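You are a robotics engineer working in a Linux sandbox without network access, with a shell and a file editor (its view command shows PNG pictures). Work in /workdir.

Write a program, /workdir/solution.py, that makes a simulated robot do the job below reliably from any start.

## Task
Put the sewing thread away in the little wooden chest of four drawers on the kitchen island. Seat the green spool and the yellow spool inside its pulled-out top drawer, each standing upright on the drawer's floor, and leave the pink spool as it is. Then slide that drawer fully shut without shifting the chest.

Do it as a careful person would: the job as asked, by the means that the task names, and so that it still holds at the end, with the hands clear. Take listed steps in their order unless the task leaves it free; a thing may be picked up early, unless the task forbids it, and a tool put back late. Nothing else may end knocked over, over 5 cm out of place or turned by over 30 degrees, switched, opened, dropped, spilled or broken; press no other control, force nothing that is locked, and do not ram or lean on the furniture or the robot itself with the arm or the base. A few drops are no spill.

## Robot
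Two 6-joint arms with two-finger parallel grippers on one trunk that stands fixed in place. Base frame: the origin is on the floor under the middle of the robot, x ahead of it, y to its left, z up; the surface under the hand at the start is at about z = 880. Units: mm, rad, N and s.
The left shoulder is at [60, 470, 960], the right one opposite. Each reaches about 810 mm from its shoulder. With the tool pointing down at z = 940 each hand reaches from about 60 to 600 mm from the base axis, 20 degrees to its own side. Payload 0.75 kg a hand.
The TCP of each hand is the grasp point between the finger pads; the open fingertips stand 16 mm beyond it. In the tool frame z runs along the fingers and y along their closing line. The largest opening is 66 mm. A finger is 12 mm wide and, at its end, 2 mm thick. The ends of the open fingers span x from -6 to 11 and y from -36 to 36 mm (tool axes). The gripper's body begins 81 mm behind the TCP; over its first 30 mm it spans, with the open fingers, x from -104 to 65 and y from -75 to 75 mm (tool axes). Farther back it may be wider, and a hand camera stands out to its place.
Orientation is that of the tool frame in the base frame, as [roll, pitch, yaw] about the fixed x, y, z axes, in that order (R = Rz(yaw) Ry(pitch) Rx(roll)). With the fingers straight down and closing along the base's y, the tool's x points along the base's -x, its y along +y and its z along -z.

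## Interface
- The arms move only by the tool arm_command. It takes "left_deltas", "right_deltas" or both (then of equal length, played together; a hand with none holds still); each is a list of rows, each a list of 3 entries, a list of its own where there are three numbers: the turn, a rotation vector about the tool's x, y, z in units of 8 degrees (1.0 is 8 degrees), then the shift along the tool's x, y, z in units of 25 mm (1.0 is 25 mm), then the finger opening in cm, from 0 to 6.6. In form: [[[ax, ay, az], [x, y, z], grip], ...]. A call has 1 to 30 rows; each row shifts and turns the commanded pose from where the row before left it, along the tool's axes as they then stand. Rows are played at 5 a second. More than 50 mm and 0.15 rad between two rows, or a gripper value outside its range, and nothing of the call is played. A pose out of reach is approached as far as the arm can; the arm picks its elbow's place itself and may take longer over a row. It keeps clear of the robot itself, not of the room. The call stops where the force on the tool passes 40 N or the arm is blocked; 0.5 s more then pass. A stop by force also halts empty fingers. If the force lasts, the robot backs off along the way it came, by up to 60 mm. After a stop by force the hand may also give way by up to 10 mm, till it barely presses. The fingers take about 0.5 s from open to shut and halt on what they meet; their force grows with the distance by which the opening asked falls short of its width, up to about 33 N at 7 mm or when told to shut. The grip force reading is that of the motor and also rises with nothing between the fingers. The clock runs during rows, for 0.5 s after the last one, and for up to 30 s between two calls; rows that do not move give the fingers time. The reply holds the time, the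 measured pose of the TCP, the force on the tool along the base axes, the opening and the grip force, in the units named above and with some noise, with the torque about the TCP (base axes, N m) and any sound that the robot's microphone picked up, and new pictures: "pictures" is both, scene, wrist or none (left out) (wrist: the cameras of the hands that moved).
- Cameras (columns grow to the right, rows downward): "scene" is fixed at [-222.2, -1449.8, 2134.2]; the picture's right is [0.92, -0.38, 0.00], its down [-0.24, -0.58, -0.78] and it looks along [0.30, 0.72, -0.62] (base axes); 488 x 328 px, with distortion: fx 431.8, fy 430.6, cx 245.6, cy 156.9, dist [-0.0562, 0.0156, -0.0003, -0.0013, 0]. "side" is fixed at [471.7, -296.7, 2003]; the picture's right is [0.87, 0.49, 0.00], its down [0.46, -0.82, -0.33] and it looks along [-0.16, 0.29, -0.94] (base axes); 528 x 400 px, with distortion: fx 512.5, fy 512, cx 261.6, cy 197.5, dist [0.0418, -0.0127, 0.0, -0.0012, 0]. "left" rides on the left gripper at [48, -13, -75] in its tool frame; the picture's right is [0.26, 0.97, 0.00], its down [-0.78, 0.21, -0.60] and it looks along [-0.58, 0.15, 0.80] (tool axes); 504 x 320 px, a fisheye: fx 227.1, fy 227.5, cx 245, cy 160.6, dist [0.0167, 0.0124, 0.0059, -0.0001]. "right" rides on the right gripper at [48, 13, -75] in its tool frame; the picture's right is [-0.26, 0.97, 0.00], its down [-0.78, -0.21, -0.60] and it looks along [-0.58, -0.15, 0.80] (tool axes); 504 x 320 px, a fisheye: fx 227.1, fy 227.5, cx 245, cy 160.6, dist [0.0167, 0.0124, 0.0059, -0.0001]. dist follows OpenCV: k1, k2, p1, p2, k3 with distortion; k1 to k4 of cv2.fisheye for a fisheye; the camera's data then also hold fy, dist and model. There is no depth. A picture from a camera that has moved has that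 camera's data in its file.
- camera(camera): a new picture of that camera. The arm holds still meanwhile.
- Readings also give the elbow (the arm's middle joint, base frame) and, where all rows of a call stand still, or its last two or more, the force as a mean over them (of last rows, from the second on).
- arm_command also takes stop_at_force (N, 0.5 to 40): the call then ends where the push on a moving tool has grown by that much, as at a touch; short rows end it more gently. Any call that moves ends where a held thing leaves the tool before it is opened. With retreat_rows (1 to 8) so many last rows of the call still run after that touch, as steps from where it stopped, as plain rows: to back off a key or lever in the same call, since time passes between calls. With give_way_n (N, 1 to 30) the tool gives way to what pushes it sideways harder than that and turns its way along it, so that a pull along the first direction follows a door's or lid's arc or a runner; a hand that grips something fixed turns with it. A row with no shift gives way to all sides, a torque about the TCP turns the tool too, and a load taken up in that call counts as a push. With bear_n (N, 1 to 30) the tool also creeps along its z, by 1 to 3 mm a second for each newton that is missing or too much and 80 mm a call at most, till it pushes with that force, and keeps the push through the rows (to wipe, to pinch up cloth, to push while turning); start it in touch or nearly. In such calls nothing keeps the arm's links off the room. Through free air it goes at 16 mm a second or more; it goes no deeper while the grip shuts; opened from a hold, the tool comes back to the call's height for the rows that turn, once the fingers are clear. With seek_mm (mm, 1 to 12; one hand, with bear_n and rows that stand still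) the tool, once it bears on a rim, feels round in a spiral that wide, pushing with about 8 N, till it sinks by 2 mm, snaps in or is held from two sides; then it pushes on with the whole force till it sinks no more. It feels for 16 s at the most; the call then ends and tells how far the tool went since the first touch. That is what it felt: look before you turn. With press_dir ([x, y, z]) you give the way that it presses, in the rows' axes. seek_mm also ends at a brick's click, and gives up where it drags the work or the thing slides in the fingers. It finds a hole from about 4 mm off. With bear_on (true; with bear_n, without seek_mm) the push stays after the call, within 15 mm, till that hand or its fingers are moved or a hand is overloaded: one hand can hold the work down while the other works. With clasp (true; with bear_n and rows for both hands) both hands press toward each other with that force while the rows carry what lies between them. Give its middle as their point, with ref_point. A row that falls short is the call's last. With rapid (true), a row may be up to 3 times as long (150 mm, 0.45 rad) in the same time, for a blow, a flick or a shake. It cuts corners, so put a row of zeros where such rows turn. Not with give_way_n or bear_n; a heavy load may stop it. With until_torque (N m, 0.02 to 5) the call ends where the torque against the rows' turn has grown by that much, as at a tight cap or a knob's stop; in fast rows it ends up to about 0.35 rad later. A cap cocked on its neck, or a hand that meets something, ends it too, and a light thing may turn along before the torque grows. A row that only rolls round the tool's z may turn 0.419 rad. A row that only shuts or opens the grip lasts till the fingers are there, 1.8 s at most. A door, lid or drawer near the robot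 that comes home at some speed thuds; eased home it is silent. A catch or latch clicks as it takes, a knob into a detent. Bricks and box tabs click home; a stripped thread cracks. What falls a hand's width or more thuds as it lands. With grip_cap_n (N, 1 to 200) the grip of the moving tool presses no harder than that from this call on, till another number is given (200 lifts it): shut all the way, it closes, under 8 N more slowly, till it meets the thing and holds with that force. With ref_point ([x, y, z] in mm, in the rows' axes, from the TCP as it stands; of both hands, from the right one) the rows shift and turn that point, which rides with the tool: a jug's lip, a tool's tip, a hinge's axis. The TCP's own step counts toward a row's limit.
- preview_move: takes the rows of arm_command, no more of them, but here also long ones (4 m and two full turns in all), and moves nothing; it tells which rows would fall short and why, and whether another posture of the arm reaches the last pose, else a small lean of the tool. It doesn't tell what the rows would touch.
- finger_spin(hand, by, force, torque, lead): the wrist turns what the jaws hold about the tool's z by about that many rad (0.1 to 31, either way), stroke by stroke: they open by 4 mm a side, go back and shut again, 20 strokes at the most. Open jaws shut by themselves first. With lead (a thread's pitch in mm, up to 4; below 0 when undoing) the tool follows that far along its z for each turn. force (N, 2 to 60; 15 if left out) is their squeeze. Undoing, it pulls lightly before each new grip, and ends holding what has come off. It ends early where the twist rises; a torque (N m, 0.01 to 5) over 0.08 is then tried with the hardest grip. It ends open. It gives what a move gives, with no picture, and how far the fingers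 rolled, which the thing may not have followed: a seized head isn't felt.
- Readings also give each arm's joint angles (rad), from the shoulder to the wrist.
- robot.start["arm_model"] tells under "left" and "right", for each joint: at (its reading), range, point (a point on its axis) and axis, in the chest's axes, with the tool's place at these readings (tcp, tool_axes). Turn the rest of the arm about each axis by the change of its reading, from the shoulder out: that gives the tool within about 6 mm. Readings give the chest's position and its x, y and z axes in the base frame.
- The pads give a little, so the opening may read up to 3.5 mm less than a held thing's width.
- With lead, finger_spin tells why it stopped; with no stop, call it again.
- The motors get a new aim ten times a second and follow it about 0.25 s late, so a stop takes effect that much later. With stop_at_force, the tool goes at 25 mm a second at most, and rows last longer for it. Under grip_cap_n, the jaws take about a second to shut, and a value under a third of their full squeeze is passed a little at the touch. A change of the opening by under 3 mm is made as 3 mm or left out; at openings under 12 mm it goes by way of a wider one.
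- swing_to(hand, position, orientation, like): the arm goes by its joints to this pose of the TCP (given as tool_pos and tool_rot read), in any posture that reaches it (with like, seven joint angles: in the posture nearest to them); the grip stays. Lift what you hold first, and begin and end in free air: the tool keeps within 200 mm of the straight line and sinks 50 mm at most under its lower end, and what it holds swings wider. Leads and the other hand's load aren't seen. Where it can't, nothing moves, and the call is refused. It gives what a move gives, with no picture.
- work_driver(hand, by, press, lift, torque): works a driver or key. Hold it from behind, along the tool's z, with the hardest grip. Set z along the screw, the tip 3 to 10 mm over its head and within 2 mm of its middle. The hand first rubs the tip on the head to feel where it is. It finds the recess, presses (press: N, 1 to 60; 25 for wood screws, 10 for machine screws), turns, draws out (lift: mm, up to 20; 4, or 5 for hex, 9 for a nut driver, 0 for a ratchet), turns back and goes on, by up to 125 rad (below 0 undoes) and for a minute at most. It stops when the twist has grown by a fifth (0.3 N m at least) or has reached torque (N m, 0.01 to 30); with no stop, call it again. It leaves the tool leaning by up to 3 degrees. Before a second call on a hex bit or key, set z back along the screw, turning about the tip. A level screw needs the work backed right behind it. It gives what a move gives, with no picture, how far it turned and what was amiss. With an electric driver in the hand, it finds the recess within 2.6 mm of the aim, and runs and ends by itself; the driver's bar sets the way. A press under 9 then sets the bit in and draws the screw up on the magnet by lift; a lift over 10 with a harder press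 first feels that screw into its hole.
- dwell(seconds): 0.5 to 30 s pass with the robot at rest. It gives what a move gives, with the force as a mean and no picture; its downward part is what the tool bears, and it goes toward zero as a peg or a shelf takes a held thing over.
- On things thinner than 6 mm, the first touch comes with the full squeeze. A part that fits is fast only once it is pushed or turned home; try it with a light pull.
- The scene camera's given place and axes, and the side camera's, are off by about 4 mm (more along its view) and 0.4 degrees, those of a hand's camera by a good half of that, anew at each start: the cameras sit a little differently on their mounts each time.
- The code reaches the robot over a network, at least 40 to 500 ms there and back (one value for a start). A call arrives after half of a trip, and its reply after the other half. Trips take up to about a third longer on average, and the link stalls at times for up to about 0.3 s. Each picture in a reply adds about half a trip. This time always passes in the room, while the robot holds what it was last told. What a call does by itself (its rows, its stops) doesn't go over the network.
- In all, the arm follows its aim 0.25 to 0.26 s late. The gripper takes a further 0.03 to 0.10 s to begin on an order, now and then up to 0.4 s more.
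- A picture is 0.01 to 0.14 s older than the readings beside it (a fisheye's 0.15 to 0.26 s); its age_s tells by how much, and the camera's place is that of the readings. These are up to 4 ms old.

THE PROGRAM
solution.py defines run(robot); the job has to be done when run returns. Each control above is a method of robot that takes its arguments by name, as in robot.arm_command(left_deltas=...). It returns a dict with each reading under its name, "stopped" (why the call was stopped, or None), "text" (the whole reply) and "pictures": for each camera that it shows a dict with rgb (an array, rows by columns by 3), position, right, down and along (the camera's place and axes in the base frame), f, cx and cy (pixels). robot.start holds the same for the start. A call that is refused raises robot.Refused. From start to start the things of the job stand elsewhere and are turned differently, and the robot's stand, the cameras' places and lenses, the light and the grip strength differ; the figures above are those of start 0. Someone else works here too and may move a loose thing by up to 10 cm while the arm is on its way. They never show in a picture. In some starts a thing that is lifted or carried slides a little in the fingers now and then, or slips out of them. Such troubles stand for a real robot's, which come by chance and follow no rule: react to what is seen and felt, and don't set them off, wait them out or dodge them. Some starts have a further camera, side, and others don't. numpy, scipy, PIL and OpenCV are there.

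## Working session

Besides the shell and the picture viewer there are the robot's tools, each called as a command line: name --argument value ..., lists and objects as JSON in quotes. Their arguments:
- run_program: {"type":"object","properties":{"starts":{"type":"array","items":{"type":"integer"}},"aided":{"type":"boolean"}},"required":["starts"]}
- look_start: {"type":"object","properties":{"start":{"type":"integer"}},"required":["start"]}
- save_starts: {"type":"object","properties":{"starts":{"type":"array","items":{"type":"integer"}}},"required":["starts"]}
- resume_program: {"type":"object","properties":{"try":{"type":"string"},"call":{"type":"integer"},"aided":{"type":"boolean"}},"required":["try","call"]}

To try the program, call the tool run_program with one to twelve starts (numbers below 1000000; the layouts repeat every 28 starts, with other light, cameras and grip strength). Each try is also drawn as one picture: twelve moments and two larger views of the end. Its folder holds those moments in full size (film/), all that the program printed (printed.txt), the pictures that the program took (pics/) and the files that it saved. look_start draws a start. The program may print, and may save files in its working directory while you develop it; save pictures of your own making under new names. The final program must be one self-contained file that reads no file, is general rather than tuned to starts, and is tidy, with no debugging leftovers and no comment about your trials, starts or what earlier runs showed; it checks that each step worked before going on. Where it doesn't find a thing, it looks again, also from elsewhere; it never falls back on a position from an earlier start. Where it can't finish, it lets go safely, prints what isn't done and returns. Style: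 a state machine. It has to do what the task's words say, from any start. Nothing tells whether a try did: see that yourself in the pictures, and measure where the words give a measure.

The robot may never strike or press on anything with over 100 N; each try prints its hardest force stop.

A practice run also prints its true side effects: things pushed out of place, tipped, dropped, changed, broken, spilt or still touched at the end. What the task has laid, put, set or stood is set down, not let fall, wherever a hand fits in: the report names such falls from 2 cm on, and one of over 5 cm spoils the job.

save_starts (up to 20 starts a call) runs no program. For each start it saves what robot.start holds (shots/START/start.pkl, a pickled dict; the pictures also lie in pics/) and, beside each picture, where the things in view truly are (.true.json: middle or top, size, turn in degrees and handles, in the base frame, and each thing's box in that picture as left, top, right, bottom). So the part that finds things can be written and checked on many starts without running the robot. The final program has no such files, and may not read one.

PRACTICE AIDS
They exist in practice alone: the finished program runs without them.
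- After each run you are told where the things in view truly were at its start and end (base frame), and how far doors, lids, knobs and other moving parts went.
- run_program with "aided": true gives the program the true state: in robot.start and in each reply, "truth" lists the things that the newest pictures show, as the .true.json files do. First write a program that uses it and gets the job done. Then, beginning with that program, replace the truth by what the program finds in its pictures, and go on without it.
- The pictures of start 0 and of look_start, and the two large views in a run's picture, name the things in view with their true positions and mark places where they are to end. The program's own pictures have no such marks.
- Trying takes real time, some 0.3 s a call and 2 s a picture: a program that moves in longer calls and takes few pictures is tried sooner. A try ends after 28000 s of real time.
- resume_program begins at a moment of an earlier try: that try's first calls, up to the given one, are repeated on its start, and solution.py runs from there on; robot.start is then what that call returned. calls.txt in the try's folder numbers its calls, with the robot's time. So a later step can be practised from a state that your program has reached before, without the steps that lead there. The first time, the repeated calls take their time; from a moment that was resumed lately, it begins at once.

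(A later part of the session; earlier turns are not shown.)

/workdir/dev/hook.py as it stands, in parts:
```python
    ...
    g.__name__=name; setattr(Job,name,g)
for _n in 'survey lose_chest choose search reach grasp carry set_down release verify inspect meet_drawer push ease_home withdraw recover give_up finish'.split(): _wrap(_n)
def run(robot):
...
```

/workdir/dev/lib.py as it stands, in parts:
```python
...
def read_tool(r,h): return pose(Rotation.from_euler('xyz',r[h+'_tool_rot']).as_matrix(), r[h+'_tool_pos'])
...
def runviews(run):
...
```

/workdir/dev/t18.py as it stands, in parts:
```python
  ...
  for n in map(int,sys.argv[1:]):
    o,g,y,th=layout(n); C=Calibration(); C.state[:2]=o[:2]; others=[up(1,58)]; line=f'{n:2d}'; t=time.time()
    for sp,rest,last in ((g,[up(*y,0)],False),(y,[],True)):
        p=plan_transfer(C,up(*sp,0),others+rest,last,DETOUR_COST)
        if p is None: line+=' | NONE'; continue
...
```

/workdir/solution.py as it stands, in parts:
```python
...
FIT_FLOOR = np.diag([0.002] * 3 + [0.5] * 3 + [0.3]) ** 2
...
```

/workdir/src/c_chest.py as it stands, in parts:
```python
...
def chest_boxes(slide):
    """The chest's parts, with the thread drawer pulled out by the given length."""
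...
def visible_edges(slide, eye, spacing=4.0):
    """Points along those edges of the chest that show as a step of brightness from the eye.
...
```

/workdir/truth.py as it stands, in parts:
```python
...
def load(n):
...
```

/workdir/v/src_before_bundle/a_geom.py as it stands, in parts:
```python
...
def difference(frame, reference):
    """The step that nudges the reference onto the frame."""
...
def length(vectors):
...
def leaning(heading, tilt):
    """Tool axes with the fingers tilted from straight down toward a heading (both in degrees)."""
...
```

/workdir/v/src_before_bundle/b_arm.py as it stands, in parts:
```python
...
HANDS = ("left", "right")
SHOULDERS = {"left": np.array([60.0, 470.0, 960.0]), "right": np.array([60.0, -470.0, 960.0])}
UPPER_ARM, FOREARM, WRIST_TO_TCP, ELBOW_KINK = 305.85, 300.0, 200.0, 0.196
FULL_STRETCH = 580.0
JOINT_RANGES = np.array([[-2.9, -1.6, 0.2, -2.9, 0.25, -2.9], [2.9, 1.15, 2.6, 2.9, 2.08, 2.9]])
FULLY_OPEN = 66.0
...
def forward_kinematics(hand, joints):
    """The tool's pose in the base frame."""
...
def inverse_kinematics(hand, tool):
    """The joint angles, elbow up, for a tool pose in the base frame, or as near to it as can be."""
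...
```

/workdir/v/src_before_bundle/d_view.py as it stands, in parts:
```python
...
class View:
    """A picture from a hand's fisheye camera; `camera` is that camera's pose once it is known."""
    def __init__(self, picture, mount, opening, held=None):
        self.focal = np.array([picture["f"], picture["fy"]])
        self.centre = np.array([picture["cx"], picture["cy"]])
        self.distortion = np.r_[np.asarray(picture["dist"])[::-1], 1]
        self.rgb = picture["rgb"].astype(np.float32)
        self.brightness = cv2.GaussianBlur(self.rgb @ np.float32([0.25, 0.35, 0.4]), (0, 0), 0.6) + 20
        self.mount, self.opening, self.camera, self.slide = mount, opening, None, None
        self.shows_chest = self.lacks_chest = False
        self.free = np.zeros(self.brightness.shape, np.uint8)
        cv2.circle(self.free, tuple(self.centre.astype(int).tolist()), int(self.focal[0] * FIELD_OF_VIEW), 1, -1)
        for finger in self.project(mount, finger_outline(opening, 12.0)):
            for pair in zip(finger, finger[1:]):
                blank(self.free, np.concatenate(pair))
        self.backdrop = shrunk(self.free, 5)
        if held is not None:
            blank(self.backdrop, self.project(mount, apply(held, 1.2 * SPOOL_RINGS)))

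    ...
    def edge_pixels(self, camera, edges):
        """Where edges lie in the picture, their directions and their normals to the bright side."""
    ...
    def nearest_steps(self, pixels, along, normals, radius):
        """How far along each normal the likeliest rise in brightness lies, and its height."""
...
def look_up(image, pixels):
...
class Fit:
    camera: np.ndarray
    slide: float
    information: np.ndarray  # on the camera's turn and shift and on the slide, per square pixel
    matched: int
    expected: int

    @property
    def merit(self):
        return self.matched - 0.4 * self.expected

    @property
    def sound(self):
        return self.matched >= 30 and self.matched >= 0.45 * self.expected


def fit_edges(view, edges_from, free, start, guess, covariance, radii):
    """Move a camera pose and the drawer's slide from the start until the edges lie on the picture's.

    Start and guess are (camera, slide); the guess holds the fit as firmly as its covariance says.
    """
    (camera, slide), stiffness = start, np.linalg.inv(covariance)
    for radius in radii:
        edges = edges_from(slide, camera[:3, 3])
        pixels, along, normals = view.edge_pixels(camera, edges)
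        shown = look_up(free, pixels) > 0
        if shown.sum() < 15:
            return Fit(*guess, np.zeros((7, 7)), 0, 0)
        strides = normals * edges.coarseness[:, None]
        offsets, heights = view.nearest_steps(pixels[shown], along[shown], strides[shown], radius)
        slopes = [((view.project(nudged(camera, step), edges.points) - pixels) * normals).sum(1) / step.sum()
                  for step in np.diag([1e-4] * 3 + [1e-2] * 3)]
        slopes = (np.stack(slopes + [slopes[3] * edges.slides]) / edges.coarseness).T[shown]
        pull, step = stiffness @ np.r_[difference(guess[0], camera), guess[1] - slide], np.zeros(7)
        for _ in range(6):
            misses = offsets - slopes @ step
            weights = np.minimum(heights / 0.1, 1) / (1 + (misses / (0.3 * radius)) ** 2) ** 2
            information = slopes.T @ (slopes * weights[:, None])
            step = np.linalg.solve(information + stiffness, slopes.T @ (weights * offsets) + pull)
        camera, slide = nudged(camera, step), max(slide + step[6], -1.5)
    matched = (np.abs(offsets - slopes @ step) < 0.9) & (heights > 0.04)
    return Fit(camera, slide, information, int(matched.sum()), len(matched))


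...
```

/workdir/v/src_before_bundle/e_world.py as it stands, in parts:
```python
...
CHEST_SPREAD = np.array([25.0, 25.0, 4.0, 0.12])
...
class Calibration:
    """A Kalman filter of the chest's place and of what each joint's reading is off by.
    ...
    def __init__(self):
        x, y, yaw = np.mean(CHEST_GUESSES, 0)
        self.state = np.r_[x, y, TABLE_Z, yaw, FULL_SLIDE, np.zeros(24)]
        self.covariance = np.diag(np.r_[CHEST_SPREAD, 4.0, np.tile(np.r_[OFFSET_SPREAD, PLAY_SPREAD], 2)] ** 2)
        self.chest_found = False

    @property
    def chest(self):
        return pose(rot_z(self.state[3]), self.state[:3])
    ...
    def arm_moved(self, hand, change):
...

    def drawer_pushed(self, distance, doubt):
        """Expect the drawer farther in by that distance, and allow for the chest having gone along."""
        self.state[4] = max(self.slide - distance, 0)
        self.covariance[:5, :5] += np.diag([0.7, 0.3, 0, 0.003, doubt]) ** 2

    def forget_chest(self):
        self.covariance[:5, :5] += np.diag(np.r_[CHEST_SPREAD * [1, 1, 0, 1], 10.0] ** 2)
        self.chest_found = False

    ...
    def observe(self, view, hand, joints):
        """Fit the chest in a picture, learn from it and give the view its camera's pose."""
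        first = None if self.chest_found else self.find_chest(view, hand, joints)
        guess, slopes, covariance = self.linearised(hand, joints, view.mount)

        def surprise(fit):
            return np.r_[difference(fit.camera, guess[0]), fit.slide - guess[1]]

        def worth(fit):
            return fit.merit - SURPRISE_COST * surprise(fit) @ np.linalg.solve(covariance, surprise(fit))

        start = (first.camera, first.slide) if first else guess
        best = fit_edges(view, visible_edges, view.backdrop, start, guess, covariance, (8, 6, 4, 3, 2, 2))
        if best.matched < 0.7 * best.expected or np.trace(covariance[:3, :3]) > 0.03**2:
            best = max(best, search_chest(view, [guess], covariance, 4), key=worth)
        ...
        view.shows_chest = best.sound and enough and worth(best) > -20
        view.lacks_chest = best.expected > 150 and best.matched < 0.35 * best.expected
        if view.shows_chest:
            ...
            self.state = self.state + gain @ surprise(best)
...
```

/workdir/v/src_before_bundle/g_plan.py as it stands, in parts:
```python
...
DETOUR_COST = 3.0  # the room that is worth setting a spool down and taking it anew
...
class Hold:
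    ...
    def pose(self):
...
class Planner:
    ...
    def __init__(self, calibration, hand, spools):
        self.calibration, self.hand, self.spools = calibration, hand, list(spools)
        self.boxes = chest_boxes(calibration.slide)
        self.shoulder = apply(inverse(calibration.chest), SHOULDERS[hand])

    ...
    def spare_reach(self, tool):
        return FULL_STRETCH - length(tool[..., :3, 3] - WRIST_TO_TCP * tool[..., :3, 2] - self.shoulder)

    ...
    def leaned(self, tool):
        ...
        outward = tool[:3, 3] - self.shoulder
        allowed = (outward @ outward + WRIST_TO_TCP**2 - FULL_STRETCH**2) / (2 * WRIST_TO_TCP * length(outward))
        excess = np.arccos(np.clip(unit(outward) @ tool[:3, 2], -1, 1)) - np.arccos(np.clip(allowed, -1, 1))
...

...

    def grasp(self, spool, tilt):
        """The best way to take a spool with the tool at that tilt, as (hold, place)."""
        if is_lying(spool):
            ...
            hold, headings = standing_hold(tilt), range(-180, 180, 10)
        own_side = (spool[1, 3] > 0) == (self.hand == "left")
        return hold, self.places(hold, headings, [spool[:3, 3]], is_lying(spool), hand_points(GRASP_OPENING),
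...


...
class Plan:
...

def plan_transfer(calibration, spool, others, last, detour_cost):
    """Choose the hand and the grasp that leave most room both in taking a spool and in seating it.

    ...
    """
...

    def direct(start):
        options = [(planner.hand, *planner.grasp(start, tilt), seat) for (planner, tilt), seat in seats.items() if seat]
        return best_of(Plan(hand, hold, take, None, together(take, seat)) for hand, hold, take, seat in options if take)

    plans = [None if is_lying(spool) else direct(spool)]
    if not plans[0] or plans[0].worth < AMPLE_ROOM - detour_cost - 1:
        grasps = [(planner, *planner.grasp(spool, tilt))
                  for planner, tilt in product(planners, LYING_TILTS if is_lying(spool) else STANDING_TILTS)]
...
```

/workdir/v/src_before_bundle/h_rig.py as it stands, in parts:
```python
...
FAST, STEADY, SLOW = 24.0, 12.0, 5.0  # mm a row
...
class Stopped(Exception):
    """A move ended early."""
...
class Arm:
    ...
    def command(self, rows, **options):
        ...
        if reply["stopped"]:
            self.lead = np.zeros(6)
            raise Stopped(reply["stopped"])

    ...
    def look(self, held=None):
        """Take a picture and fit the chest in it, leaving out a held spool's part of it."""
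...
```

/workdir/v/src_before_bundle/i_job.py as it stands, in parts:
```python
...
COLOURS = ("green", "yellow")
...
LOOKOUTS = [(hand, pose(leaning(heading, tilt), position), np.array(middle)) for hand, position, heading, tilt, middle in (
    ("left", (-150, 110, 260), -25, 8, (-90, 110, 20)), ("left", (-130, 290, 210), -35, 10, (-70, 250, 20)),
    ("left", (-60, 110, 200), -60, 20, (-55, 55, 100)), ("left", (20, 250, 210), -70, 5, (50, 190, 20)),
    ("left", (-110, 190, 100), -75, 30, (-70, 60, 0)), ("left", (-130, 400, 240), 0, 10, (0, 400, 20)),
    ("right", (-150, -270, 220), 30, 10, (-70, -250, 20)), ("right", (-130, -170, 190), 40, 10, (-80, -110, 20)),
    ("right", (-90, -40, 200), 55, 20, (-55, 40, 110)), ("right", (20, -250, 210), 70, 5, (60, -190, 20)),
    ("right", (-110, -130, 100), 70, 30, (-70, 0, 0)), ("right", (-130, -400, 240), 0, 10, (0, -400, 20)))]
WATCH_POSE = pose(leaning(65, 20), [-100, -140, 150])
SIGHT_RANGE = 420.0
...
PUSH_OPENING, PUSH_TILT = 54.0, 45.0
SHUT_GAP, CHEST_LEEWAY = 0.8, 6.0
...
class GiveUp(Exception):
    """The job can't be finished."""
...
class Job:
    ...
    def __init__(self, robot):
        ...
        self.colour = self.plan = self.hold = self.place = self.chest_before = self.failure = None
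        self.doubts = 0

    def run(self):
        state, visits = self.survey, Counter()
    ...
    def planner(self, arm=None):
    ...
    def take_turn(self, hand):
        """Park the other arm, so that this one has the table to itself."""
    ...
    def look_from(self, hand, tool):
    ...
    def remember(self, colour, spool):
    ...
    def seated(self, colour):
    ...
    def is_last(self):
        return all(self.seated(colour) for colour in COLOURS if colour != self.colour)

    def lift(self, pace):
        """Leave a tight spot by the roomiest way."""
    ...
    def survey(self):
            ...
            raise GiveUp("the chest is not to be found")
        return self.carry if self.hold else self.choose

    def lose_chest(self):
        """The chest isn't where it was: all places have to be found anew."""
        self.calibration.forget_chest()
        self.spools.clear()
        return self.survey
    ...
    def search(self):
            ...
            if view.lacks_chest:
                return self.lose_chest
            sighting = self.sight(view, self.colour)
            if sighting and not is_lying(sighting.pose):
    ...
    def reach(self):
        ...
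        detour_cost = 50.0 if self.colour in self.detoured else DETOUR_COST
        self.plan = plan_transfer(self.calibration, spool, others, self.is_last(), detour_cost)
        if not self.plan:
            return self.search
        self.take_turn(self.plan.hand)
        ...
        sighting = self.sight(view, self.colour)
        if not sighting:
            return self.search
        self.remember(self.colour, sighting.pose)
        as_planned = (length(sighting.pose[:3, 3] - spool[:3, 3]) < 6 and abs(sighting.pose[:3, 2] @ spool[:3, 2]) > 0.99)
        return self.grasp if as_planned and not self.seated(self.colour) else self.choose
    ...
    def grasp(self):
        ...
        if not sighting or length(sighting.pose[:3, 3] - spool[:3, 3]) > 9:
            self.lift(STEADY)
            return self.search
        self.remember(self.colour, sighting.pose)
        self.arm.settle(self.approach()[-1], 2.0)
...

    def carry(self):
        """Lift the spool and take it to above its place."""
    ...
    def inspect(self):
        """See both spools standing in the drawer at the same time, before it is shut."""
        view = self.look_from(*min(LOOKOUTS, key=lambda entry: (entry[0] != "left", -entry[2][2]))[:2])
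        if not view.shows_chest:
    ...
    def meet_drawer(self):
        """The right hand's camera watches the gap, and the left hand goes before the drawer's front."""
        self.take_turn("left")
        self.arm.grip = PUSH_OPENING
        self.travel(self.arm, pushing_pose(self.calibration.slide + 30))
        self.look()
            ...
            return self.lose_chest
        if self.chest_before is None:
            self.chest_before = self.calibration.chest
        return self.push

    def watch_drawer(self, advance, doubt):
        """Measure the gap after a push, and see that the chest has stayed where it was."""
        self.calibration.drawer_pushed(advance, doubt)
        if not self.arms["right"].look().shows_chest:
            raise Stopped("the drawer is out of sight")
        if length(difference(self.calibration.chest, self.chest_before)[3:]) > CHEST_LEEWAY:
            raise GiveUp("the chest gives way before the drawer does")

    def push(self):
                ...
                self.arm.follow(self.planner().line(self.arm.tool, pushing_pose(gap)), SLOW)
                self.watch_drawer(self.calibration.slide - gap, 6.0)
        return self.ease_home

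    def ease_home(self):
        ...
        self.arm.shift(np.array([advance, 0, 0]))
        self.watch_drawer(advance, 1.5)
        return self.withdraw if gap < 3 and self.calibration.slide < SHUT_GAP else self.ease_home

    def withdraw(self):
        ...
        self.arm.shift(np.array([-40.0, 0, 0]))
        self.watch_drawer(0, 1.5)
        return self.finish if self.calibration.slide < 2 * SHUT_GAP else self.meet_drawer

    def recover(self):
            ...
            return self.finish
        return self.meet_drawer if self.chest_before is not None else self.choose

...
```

```bash
cd /workdir && cat > dev/t33.py <<'E'
# replay incl. the push: slide estimate and match ratio against the truth
import lib,os,sys
from lib import *
from multiprocessing import Pool
cv2.setNumThreads(1)
def one(run):
    log,D=pickle.load(open(f'/workdir/runs/{run}/log.pkl','rb')); C=lib.Calibration(); line=run+' '
    q={h:inverse_kinematics(h,read_tool(log[0][2],h)) for h in HANDS}; at={d['call']:i for i,d in enumerate(D)}; prev=112; c0=None
    for k,(n,kw,r) in enumerate(log):
        if n=='arm_command':
            h='left' if 'left_deltas' in kw else 'right'; j=inverse_kinematics(h,read_tool(r,h)); C.arm_moved(h,j-q[h]); q[h]=j
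        if k in at:
            d=D[at[k]]; h=d['hand']
            if d['state'] in('set_down','grasp'): continue
            if d['state']=='push': C.drawer_pushed(C.slide-[g for g in(80,50,25) if g<C.slide][0],6)
            if d['state']=='ease_home': g=max(C.slide,0); C.drawer_pushed(g+1.2 if g<3 else .75*g,1.5)
            if d['state']=='withdraw': C.drawer_pushed(0,1.5)
            v=lib.View(r['pictures'][h],d['mount'],d['opening'],d['held']); C.observe(v,h,q[h])
            if d['state']=='meet_drawer': c0=C.chest
            if d['state'] in('push','ease_home','withdraw'):
                t=[x['now'] for x in r['truth'] if x['name']=='thread drawer'][0]
                f=fit_edges(v,visible_edges,v.backdrop,(v.camera,v.slide),(v.camera,v.slide),FIT_FLOOR,(2,))
                line+='| %.1f%+.1f %d%%%s '%(t,C.slide-t,100*f.matched/f.expected,'' if v.shows_chest else 'NO')
    return line+' chest %.1f'%length(difference(C.chest,c0)[3:])
if __name__=='__main__':
    runs=[r for r in sorted(os.listdir('/workdir/runs')) if any(r.startswith(a) for a in sys.argv[1:]) and r!='010_start5']
    with Pool(2) as p: print('\n'.join(p.map(one,runs,1)))
E
cd dev; export OMP_NUM_THREADS=1 OPENBLAS_NUM_THREADS=1; python3 t33.py 010 011
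```

```text
multiprocessing.pool.RemoteTraceback: 
"""
Traceback (most recent call last):
  File "/workdir/dev/t33.py", line 21, in one
    t=[x['now'] for x in r['truth'] if x['name']=='thread drawer'][0]
       ~^^^^^^^
KeyError: 'now'
"""

The above exception was the direct cause of the following exception:

Traceback (most recent call last):
  File "/workdir/dev/t33.py", line 27, in <module>
    with Pool(2) as p: print('\n'.join(p.map(one,runs,1)))
                                       ~~~~~^^^^^^^^^^^^
KeyError: 'now'
```

```bash
cd /workdir/dev && sed -i "s/t=\[x\['now'\] for x in r\['truth'\] if x\['name'\]=='thread drawer'\]\[0\]/t=([x['now'] for x in r['truth'] if x['name']=='thread drawer' and 'now' in x]+[np.nan])[0]/" t33.py; export OMP_NUM_THREADS=1 OPENBLAS_NUM_THREADS=1; python3 t33.py 010 011
```

```text
010_start0 | 79.3+0.7 70% | 45.0+35.0 66% | 20.7+59.3 61% | 5.7-0.8 72% | 1.6-0.8 68% | -0.0-0.1 65% | 0.0-0.4 79%  chest 0.6
010_start1 | 78.3+1.7 78% | 44.2+35.8 75% | 20.3+59.7 73% | 5.2-0.4 76% | 2.6-0.9 75% | -0.0-0.0 71% | 0.0-0.2 83%  chest 1.2
010_start2 | 76.4+3.6 73% | 46.4+33.6 69% | 21.7+58.3 65% | 4.5-0.1 69% | 1.3-0.5 70% | -0.0-0.1 67% | 0.0-0.4 80%  chest 1.1
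011_start10 | 81.0-1.0 74% | 43.9+36.1 74% | 21.6+58.4 70% | 6.2-0.2 75% | 2.1-0.7 77% | -0.0-0.0 72% | 0.0-0.2 81%  chest 1.3
011_start3 | 77.8+2.2 75% | 45.8+34.2 73% | 21.5+58.5 69% | 6.1-0.1 70% | 1.8-0.4 72% | -0.0-0.3 67% | 0.0-0.0 80%  chest 0.9
011_start4 | 77.4+2.6 62% | 44.8+35.2 60% | 20.2+59.8 58% | 3.7-0.1 70% | 1.1-0.5 70% | -0.0-0.1 65% | 0.0-0.3 73%  chest 0.6
011_start5 | 75.5+4.5 72% | 46.4+33.6 70% | 21.6+58.4 68% | 5.6-0.3 75% | 1.6-0.7 74% | -0.0-0.0 71% | 0.0-0.5 80%  chest 0.8
011_start6 | 81.5-1.5 63% | 44.7+1.2 69% | 20.7+0.4 61% | 5.5-0.7 65% | 1.7-0.8 66% | -0.0-0.3 65% | 0.0-0.3 76%  chest 1.8
011_start7 | 80.0+0.0 72% | 44.5+35.5 71% | 20.4+33.6 65% | 4.2+3.8 60% | 1.0-0.0 72% | -0.0-0.1 70% | -0.0-0.5 82%  chest 1.5
011_start8 | 80.9-0.9 58% | 45.6+2.7 68% | 23.3+0.7 62% | 4.9+0.2 67% | 0.7+0.1 69% | -0.0-0.1 66% | 0.0-0.2 74%  chest 1.2
011_start9 | 77.5+2.5 53% | 42.2-0.7 57% | 17.4-0.1 49% | 4.5-0.3 55% | 0.6+0.1 57% | -0.0-0.4 54% | -0.0-0.6 63%  chest 0.9
```

```bash
cd /workdir && cat > dev/t34.py <<'E'
import lib,os,sys
from lib import *
def share(v,cam,slide):
    g=(cam,slide); f=fit_edges(v,visible_edges,v.backdrop,g,g,FIT_FLOOR*4+np.diag([0]*6+[2.]),(8,6,4,3,2,2))
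    e=visible_edges(f.slide,f.camera[:3,3]); px,al,no=v.edge_pixels(f.camera,e); k=(look_up(v.backdrop,px)>0)&(e.slides>0)
    if not k.any(): return '0/0'
    off,h=v.nearest_steps(px[k],al[k],(no*e.coarseness[:,None])[k],2)
    return '%.0f:%d/%d'%(f.slide,((abs(off)<.9)&(h>.04)).sum(),k.sum())
for run in ['010_start0','011_start4','011_start8','011_start9']:
    V=runviews(run); log,D=pickle.load(open(f'/workdir/runs/{run}/log.pkl','rb'))
    for v,d in zip(V,D):
        if d['state'] in('push','ease_home','withdraw'):
            print(run,d['state'][:4],'%.1f'%v.slide,'own',share(v,v.camera,v.slide),'as0',share(v,v.camera,0.))
E
cd dev; python3 t34.py; cd ..; python3 mont.py v/m.png 2 0.6 runs/011_start9/fit{$(ls runs/011_start9/fit*.jpg | tail -7 | sed 's/.*fit//; s/.jpg//' | sed -n '1p;2p;3p;7p' | paste -sd,)}.jpg 2>/dev/null || (F=$(ls runs/011_start9/fit*.jpg | tail -7 | sed -n '1p;2p;3p;7p'); python3 mont.py v/m.png 2 0.6 $F)
```

```text
010_start0 push 80.0 own 80:34/59 as0 1:10/84
010_start0 push 45.5 own 45:86/132 as0 -1:10/101
010_start0 push 20.6 own 20:60/124 as0 0:17/96
010_start0 ease 5.3 own 5:42/86 as0 4:40/85
010_start0 ease 1.2 own 1:37/84 as0 1:38/84
010_start0 ease -0.2 own -0:48/101 as0 -0:48/101
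010_start0 with -0.1 own -0:94/101 as0 -0:94/101
011_start4 push 80.0 own 80:31/56 as0 1:14/85
011_start4 push 45.2 own 44:70/126 as0 1:8/85
011_start4 push 20.6 own 21:58/124 as0 -0:6/100
011_start4 ease 4.2 own 3:40/84 as0 3:41/85
011_start4 ease 0.8 own 1:34/85 as0 0:35/83
011_start4 ease 0.1 own 0:47/100 as0 0:46/99
011_start4 with -0.0 own -0:89/100 as0 -0:90/100
011_start8 push 79.9 own 80:36/57 as0 0:11/96
011_start8 push 47.4 own 48:93/135 as0 0:13/97
011_start8 push 23.8 own 24:68/130 as0 -0:12/101
011_start8 ease 5.2 own 5:40/86 as0 4:34/85
011_start8 ease 1.0 own 1:40/84 as0 0:39/83
011_start8 ease -0.2 own -0:48/101 as0 0:46/99
011_start8 with -0.2 own -0:93/101 as0 -0:93/101
011_start9 push 80.0 own 80:33/54 as0 0:5/83
011_start9 push 43.0 own 43:60/102 as0 0:6/96
011_start9 push 19.2 own 19:55/120 as0 -0:8/101
011_start9 ease 4.7 own 4:35/85 as0 3:30/85
011_start9 ease 0.8 own 0:33/83 as0 0:40/89
011_start9 ease -0.3 own -0:50/101 as0 -0:49/101
011_start9 with -0.2 own -0:94/101 as0 -0:95/101
```

View /workdir/v/m.png

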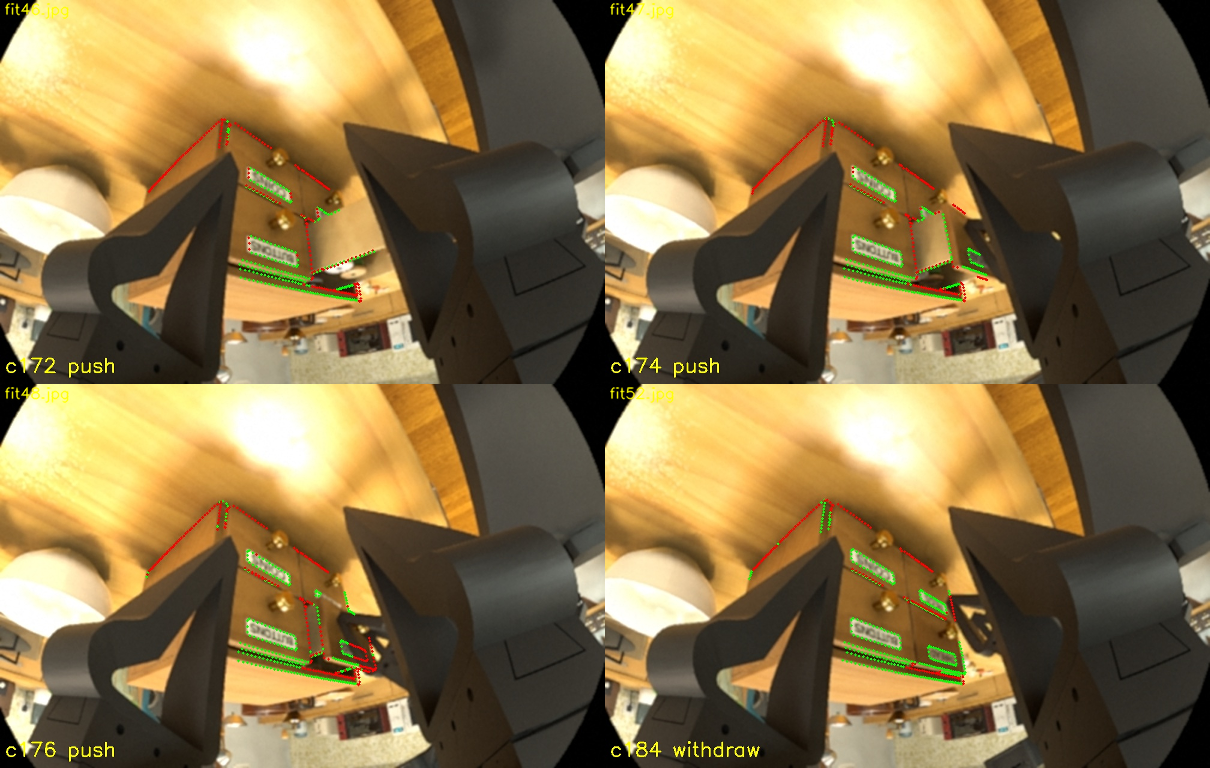

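```bash
cd /workdir && python3 - <<'E'
def sub(path,*pairs):
    s=open(path).read()
    for a,b in pairs:
        assert s.count(a)==1,(path,a,s.count(a))
        s=s.replace(a,b)
    open(path,'w').write(s)
sub('src/b_arm.py',
 ("FULL_STRETCH = 580.0\n","FULL_STRETCH, MILD_STRETCH = 580.0, 558.0  # from shoulder to wrist\n"))
sub('src/d_view.py',
 ("    matched: int\n    expected: int\n","    matched: int = 0\n    expected: int = 0\n    drawer_share: float = 0.0  # of the drawer's edges that are matched\n"),
 ("return Fit(*guess, np.zeros((7, 7)), 0, 0)","return Fit(*guess, np.zeros((7, 7)))"),
 ("    return Fit(camera, slide, information, int(matched.sum()), len(matched))",
  "    drawer = matched[edges.slides[shown] > 0]\n    return Fit(camera, slide, information, int(matched.sum()), len(matched), drawer.sum() / max(len(drawer), 30))"),
 ("self.shows_chest = self.lacks_chest = False","self.shows_chest = self.shows_drawer = self.lacks_chest = False"),
 ("return self.matched >= 30 and self.matched >= 0.45 * self.expected","return self.matched >= max(30, 0.4 * self.expected)"))
sub('src/e_world.py',
 ("        self.chest_found = False\n\n    @property\n    def chest(self)","        self.chest_found, self.stretch = False, dict.fromkeys(HANDS, FULL_STRETCH)\n\n    @property\n    def chest(self)"),
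 ("    def drawer_pushed(",'''    def arm_stopped(self, hand, joints):
        """The joints' friction reads as a force that grows with the stretch, so stretch less from now on."""
        tool = forward_kinematics(hand, joints)
        stretch = length(tool[:3, 3] - WRIST_TO_TCP * tool[:3, 2] - SHOULDERS[hand])
        if stretch > MILD_STRETCH:
            self.stretch[hand] = max(self.stretch[hand] - 7, MILD_STRETCH)

    def drawer_pushed('''),
 ("    def forget_chest(self):\n        self.covariance[:5, :5] += np.diag(np.r_[CHEST_SPREAD * [1, 1, 0, 1], 10.0] ** 2)",
  "    def forget_chest(self, slide_doubt):\n        self.covariance[:5, :5] += np.diag(np.r_[CHEST_SPREAD * [1, 1, 0, 1], slide_doubt] ** 2)"),
 ("        view.lacks_chest =","        view.shows_drawer = view.shows_chest and best.drawer_share > 0.25\n        view.lacks_chest ="))
sub('src/g_plan.py',
 ("        self.boxes = chest_boxes(calibration.slide)\n","        self.boxes, self.stretch = chest_boxes(calibration.slide), calibration.stretch[hand]\n"),
 ("return FULL_STRETCH - length(","return self.stretch - length("),
 ("WRIST_TO_TCP**2 - FULL_STRETCH**2","WRIST_TO_TCP**2 - self.stretch**2"),
 ('''    def grasp(self, spool, tilt):
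        """The best way to take a spool with the tool at that tilt, as (hold, place)."""''',
  '''    def grasp(self, spool, tilt, blind):
        """The best way to take a spool with the tool at that tilt, as (hold, place), but not from a blind side."""'''),
 ("        own_side = (spool",'''        headings = [heading for heading in headings if all(np.cos(np.radians(heading - side)) < 0.9 for side in blind)]
        own_side = (spool'''),
 ("def plan_transfer(calibration, spool, others, last, detour_cost):","def plan_transfer(calibration, spool, others, last, detour_cost, blind):"),
 ("    def direct(start):\n        options = [(planner.hand, *planner.grasp(start, tilt), seat) for (planner, tilt), seat in seats.items() if seat]",
  "    def direct(start, sides=()):\n        options = [(planner.hand, *planner.grasp(start, tilt, sides), seat)\n                   for (planner, tilt), seat in seats.items() if seat]"),
 ("else direct(spool)]","else direct(spool, blind)]"),
 ("*planner.grasp(spool, tilt))","*planner.grasp(spool, tilt, blind))"))
sub('src/h_rig.py',
 ("            self.lead = np.zeros(6)\n            raise","            self.calibration.arm_stopped(self.hand, joints)\n            self.lead = np.zeros(6)\n            raise"))
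sub('src/i_job.py',
 ("WATCH_POSE =","DRAWER_LOOKOUT = pose(leaning(-60, 20), [-60, 110, 200])\nWATCH_POSE ="),
 ("        self.doubts = 0\n\n","        self.doubts, self.misses, self.closing = 0, [], False\n\n"),
 ("        return self.carry if self.hold else self.choose\n","        return self.carry if self.hold else self.meet_drawer if self.closing else self.choose\n"),
 ("        self.calibration.forget_chest()\n","        self.lift(STEADY)\n        self.calibration.forget_chest(30.0 if self.closing else 10.0)\n"),
 ('''        self.plan = plan_transfer(self.calibration, spool, others, self.is_last(), detour_cost)
        if not self.plan:
''','''        blind = [heading for centre, heading in self.misses if length(centre - spool[:3, 3]) < 15]
        self.plan = plan_transfer(self.calibration, spool, others, self.is_last(), detour_cost, blind)
        if not self.plan:
            self.misses.clear()
'''),
 ('''        if not sighting:
            return self.search
        self.remember(self.colour, sighting.pose)
        as_planned''','''        if not sighting:
            return self.miss
        self.remember(self.colour, sighting.pose)
        as_planned'''),
 ('''            self.lift(STEADY)
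            return self.search
''','''            return self.miss
'''),
 ('''    def carry(self):''','''    def miss(self):
        """The spool isn't seen where the hand went for it. Should it still be there, come from another side."""
        self.misses.append((self.spools[self.colour][:3, 3], self.plan.take.heading))
        self.lift(STEADY)
        return self.search

    def carry(self):'''),
 ('''                self.lift(STEADY)
                return self.lose_chest
''','''                return self.lose_chest
'''),
 ('''self.look_from(*min(LOOKOUTS, key=lambda entry: (entry[0] != "left", -entry[2][2]))[:2])''','self.look_from("left", DRAWER_LOOKOUT)'),
 ('''        self.take_turn("left")
        self.arm.grip = PUSH_OPENING
''','''        self.take_turn("left")
        self.arm.grip, self.closing = PUSH_OPENING, True
'''),
 ('''        if self.chest_before is None:
            self.chest_before = self.calibration.chest
''','''        self.chest_before = self.calibration.chest
'''),
 ('''        """Measure the gap after a push, and see that the chest has stayed where it was."""
        self.calibration.drawer_pushed(advance, doubt)
        if not self.arms["right"].look().shows_chest:
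            raise Stopped("the drawer is out of sight")
        if length(difference(self.calibration.chest, self.chest_before)[3:]) > CHEST_LEEWAY:
            raise GiveUp("the chest gives way before the drawer does")
''','''        """Measure the gap after a push, and tell whether the drawer was seen. The chest must stay where it was."""
        self.calibration.drawer_pushed(advance, doubt)
        view = self.arms["right"].look()
        if length(difference(self.calibration.chest, self.chest_before)[3:]) > CHEST_LEEWAY:
            raise GiveUp("the chest gives way to the push")
        return view.shows_drawer
'''),
 ('''                self.watch_drawer(self.calibration.slide - gap, 6.0)
''','''                if not self.watch_drawer(self.calibration.slide - gap, 6.0):
                    return self.lose_chest
'''),
 ('''        self.watch_drawer(advance, 1.5)
''','''        if not self.watch_drawer(advance, 1.5):
            return self.lose_chest
'''),
 ('''        self.watch_drawer(0, 1.5)
''','''        if not self.watch_drawer(0, 1.5):
            return self.lose_chest
'''),
 ("return self.meet_drawer if self.chest_before is not None else self.choose","return self.meet_drawer if self.closing else self.choose"),
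 ('''for colour in COLOURS
                  if self.chest_before is None and not self.seated(colour)]''','''for colour in COLOURS if not (self.closing or self.seated(colour))]'''))
sub('dev/hook.py',("reach grasp carry","reach grasp miss carry"))
sub('dev/t18.py',("last,DETOUR_COST)","last,DETOUR_COST,())"))
E
python3 build.py hook && python3 -c "import solution" && cd dev && sed 's/C=Calibration();/C=Calibration(); C.stretch=dict.fromkeys(HANDS,MILD_STRETCH);/' t18.py > t18m.py && export OMP_NUM_THREADS=1 OPENBLAS_NUM_THREADS=1; (python3 t18m.py 0 2 3 6 8 > ../v/p1.txt &  python3 t18m.py 9 10 15 22 24 > ../v/p2.txt; wait); cat ../v/p1.txt ../v/p2.txt
```

```text
 0 | rD t20 h70 r12 c99 >h60 -49,54 r12 s9 p12 | lD t25 h-40 r12 c32 >h0 -81,54 r4 s6 p3 4
 2 | rT t20 h40 r12 c99 >h60 -100,-100 r12 s80 p12 | lD t25 h-70 r12 c99 >h-70 -49,38 r12 s57 p12 4
 3 | rD t30 h30 r12 c99 >h70 -49,58 r10 s2 p12 | lD t10 h-50 r12 c93 >h0 -85,50 r9 s18 p9 6
 6 | rD t40 h40 r12 c99 >h80 -49,58 r6 s1 p12 | lD t15 h-90 r12 c99 >h0 -85,50 r6 s4 p9 4
 8 | rD t40 h40 r12 c99 >h80 -49,58 r6 s1 p12 | lD t20 h-60 r12 c99 >h0 -81,50 r6 s13 p6 4
 9 | rD t30 h50 r12 c99 >h70 -49,58 r10 s2 p12 | lT t45 h-90 r6 c99 >h-60 -80,220 r12 s295 p9 6
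10 | rD t40 h30 r12 c99 >h80 -49,58 r6 s1 p12 | lD t20 h-80 r12 c99 >h0 -81,50 r6 s13 p6 5
15 | rT t5 h50 r12 c99 >h60 -100,-100 r12 s53 p12 | lD t20 h-40 r12 c88 >h-60 -53,42 r12 s80 p12 5
22 | rD t40 h50 r12 c99 >h80 -49,58 r6 s1 p12 | lD t20 h-90 r5 c99 >h0 -81,50 r6 s13 p6 4
24 | rT t15 h30 r12 c99 >h60 -100,-100 r12 s61 p12 | lD t40 h-90 r9 c99 >h-90 -57,38 r9 s84 p12 4
```

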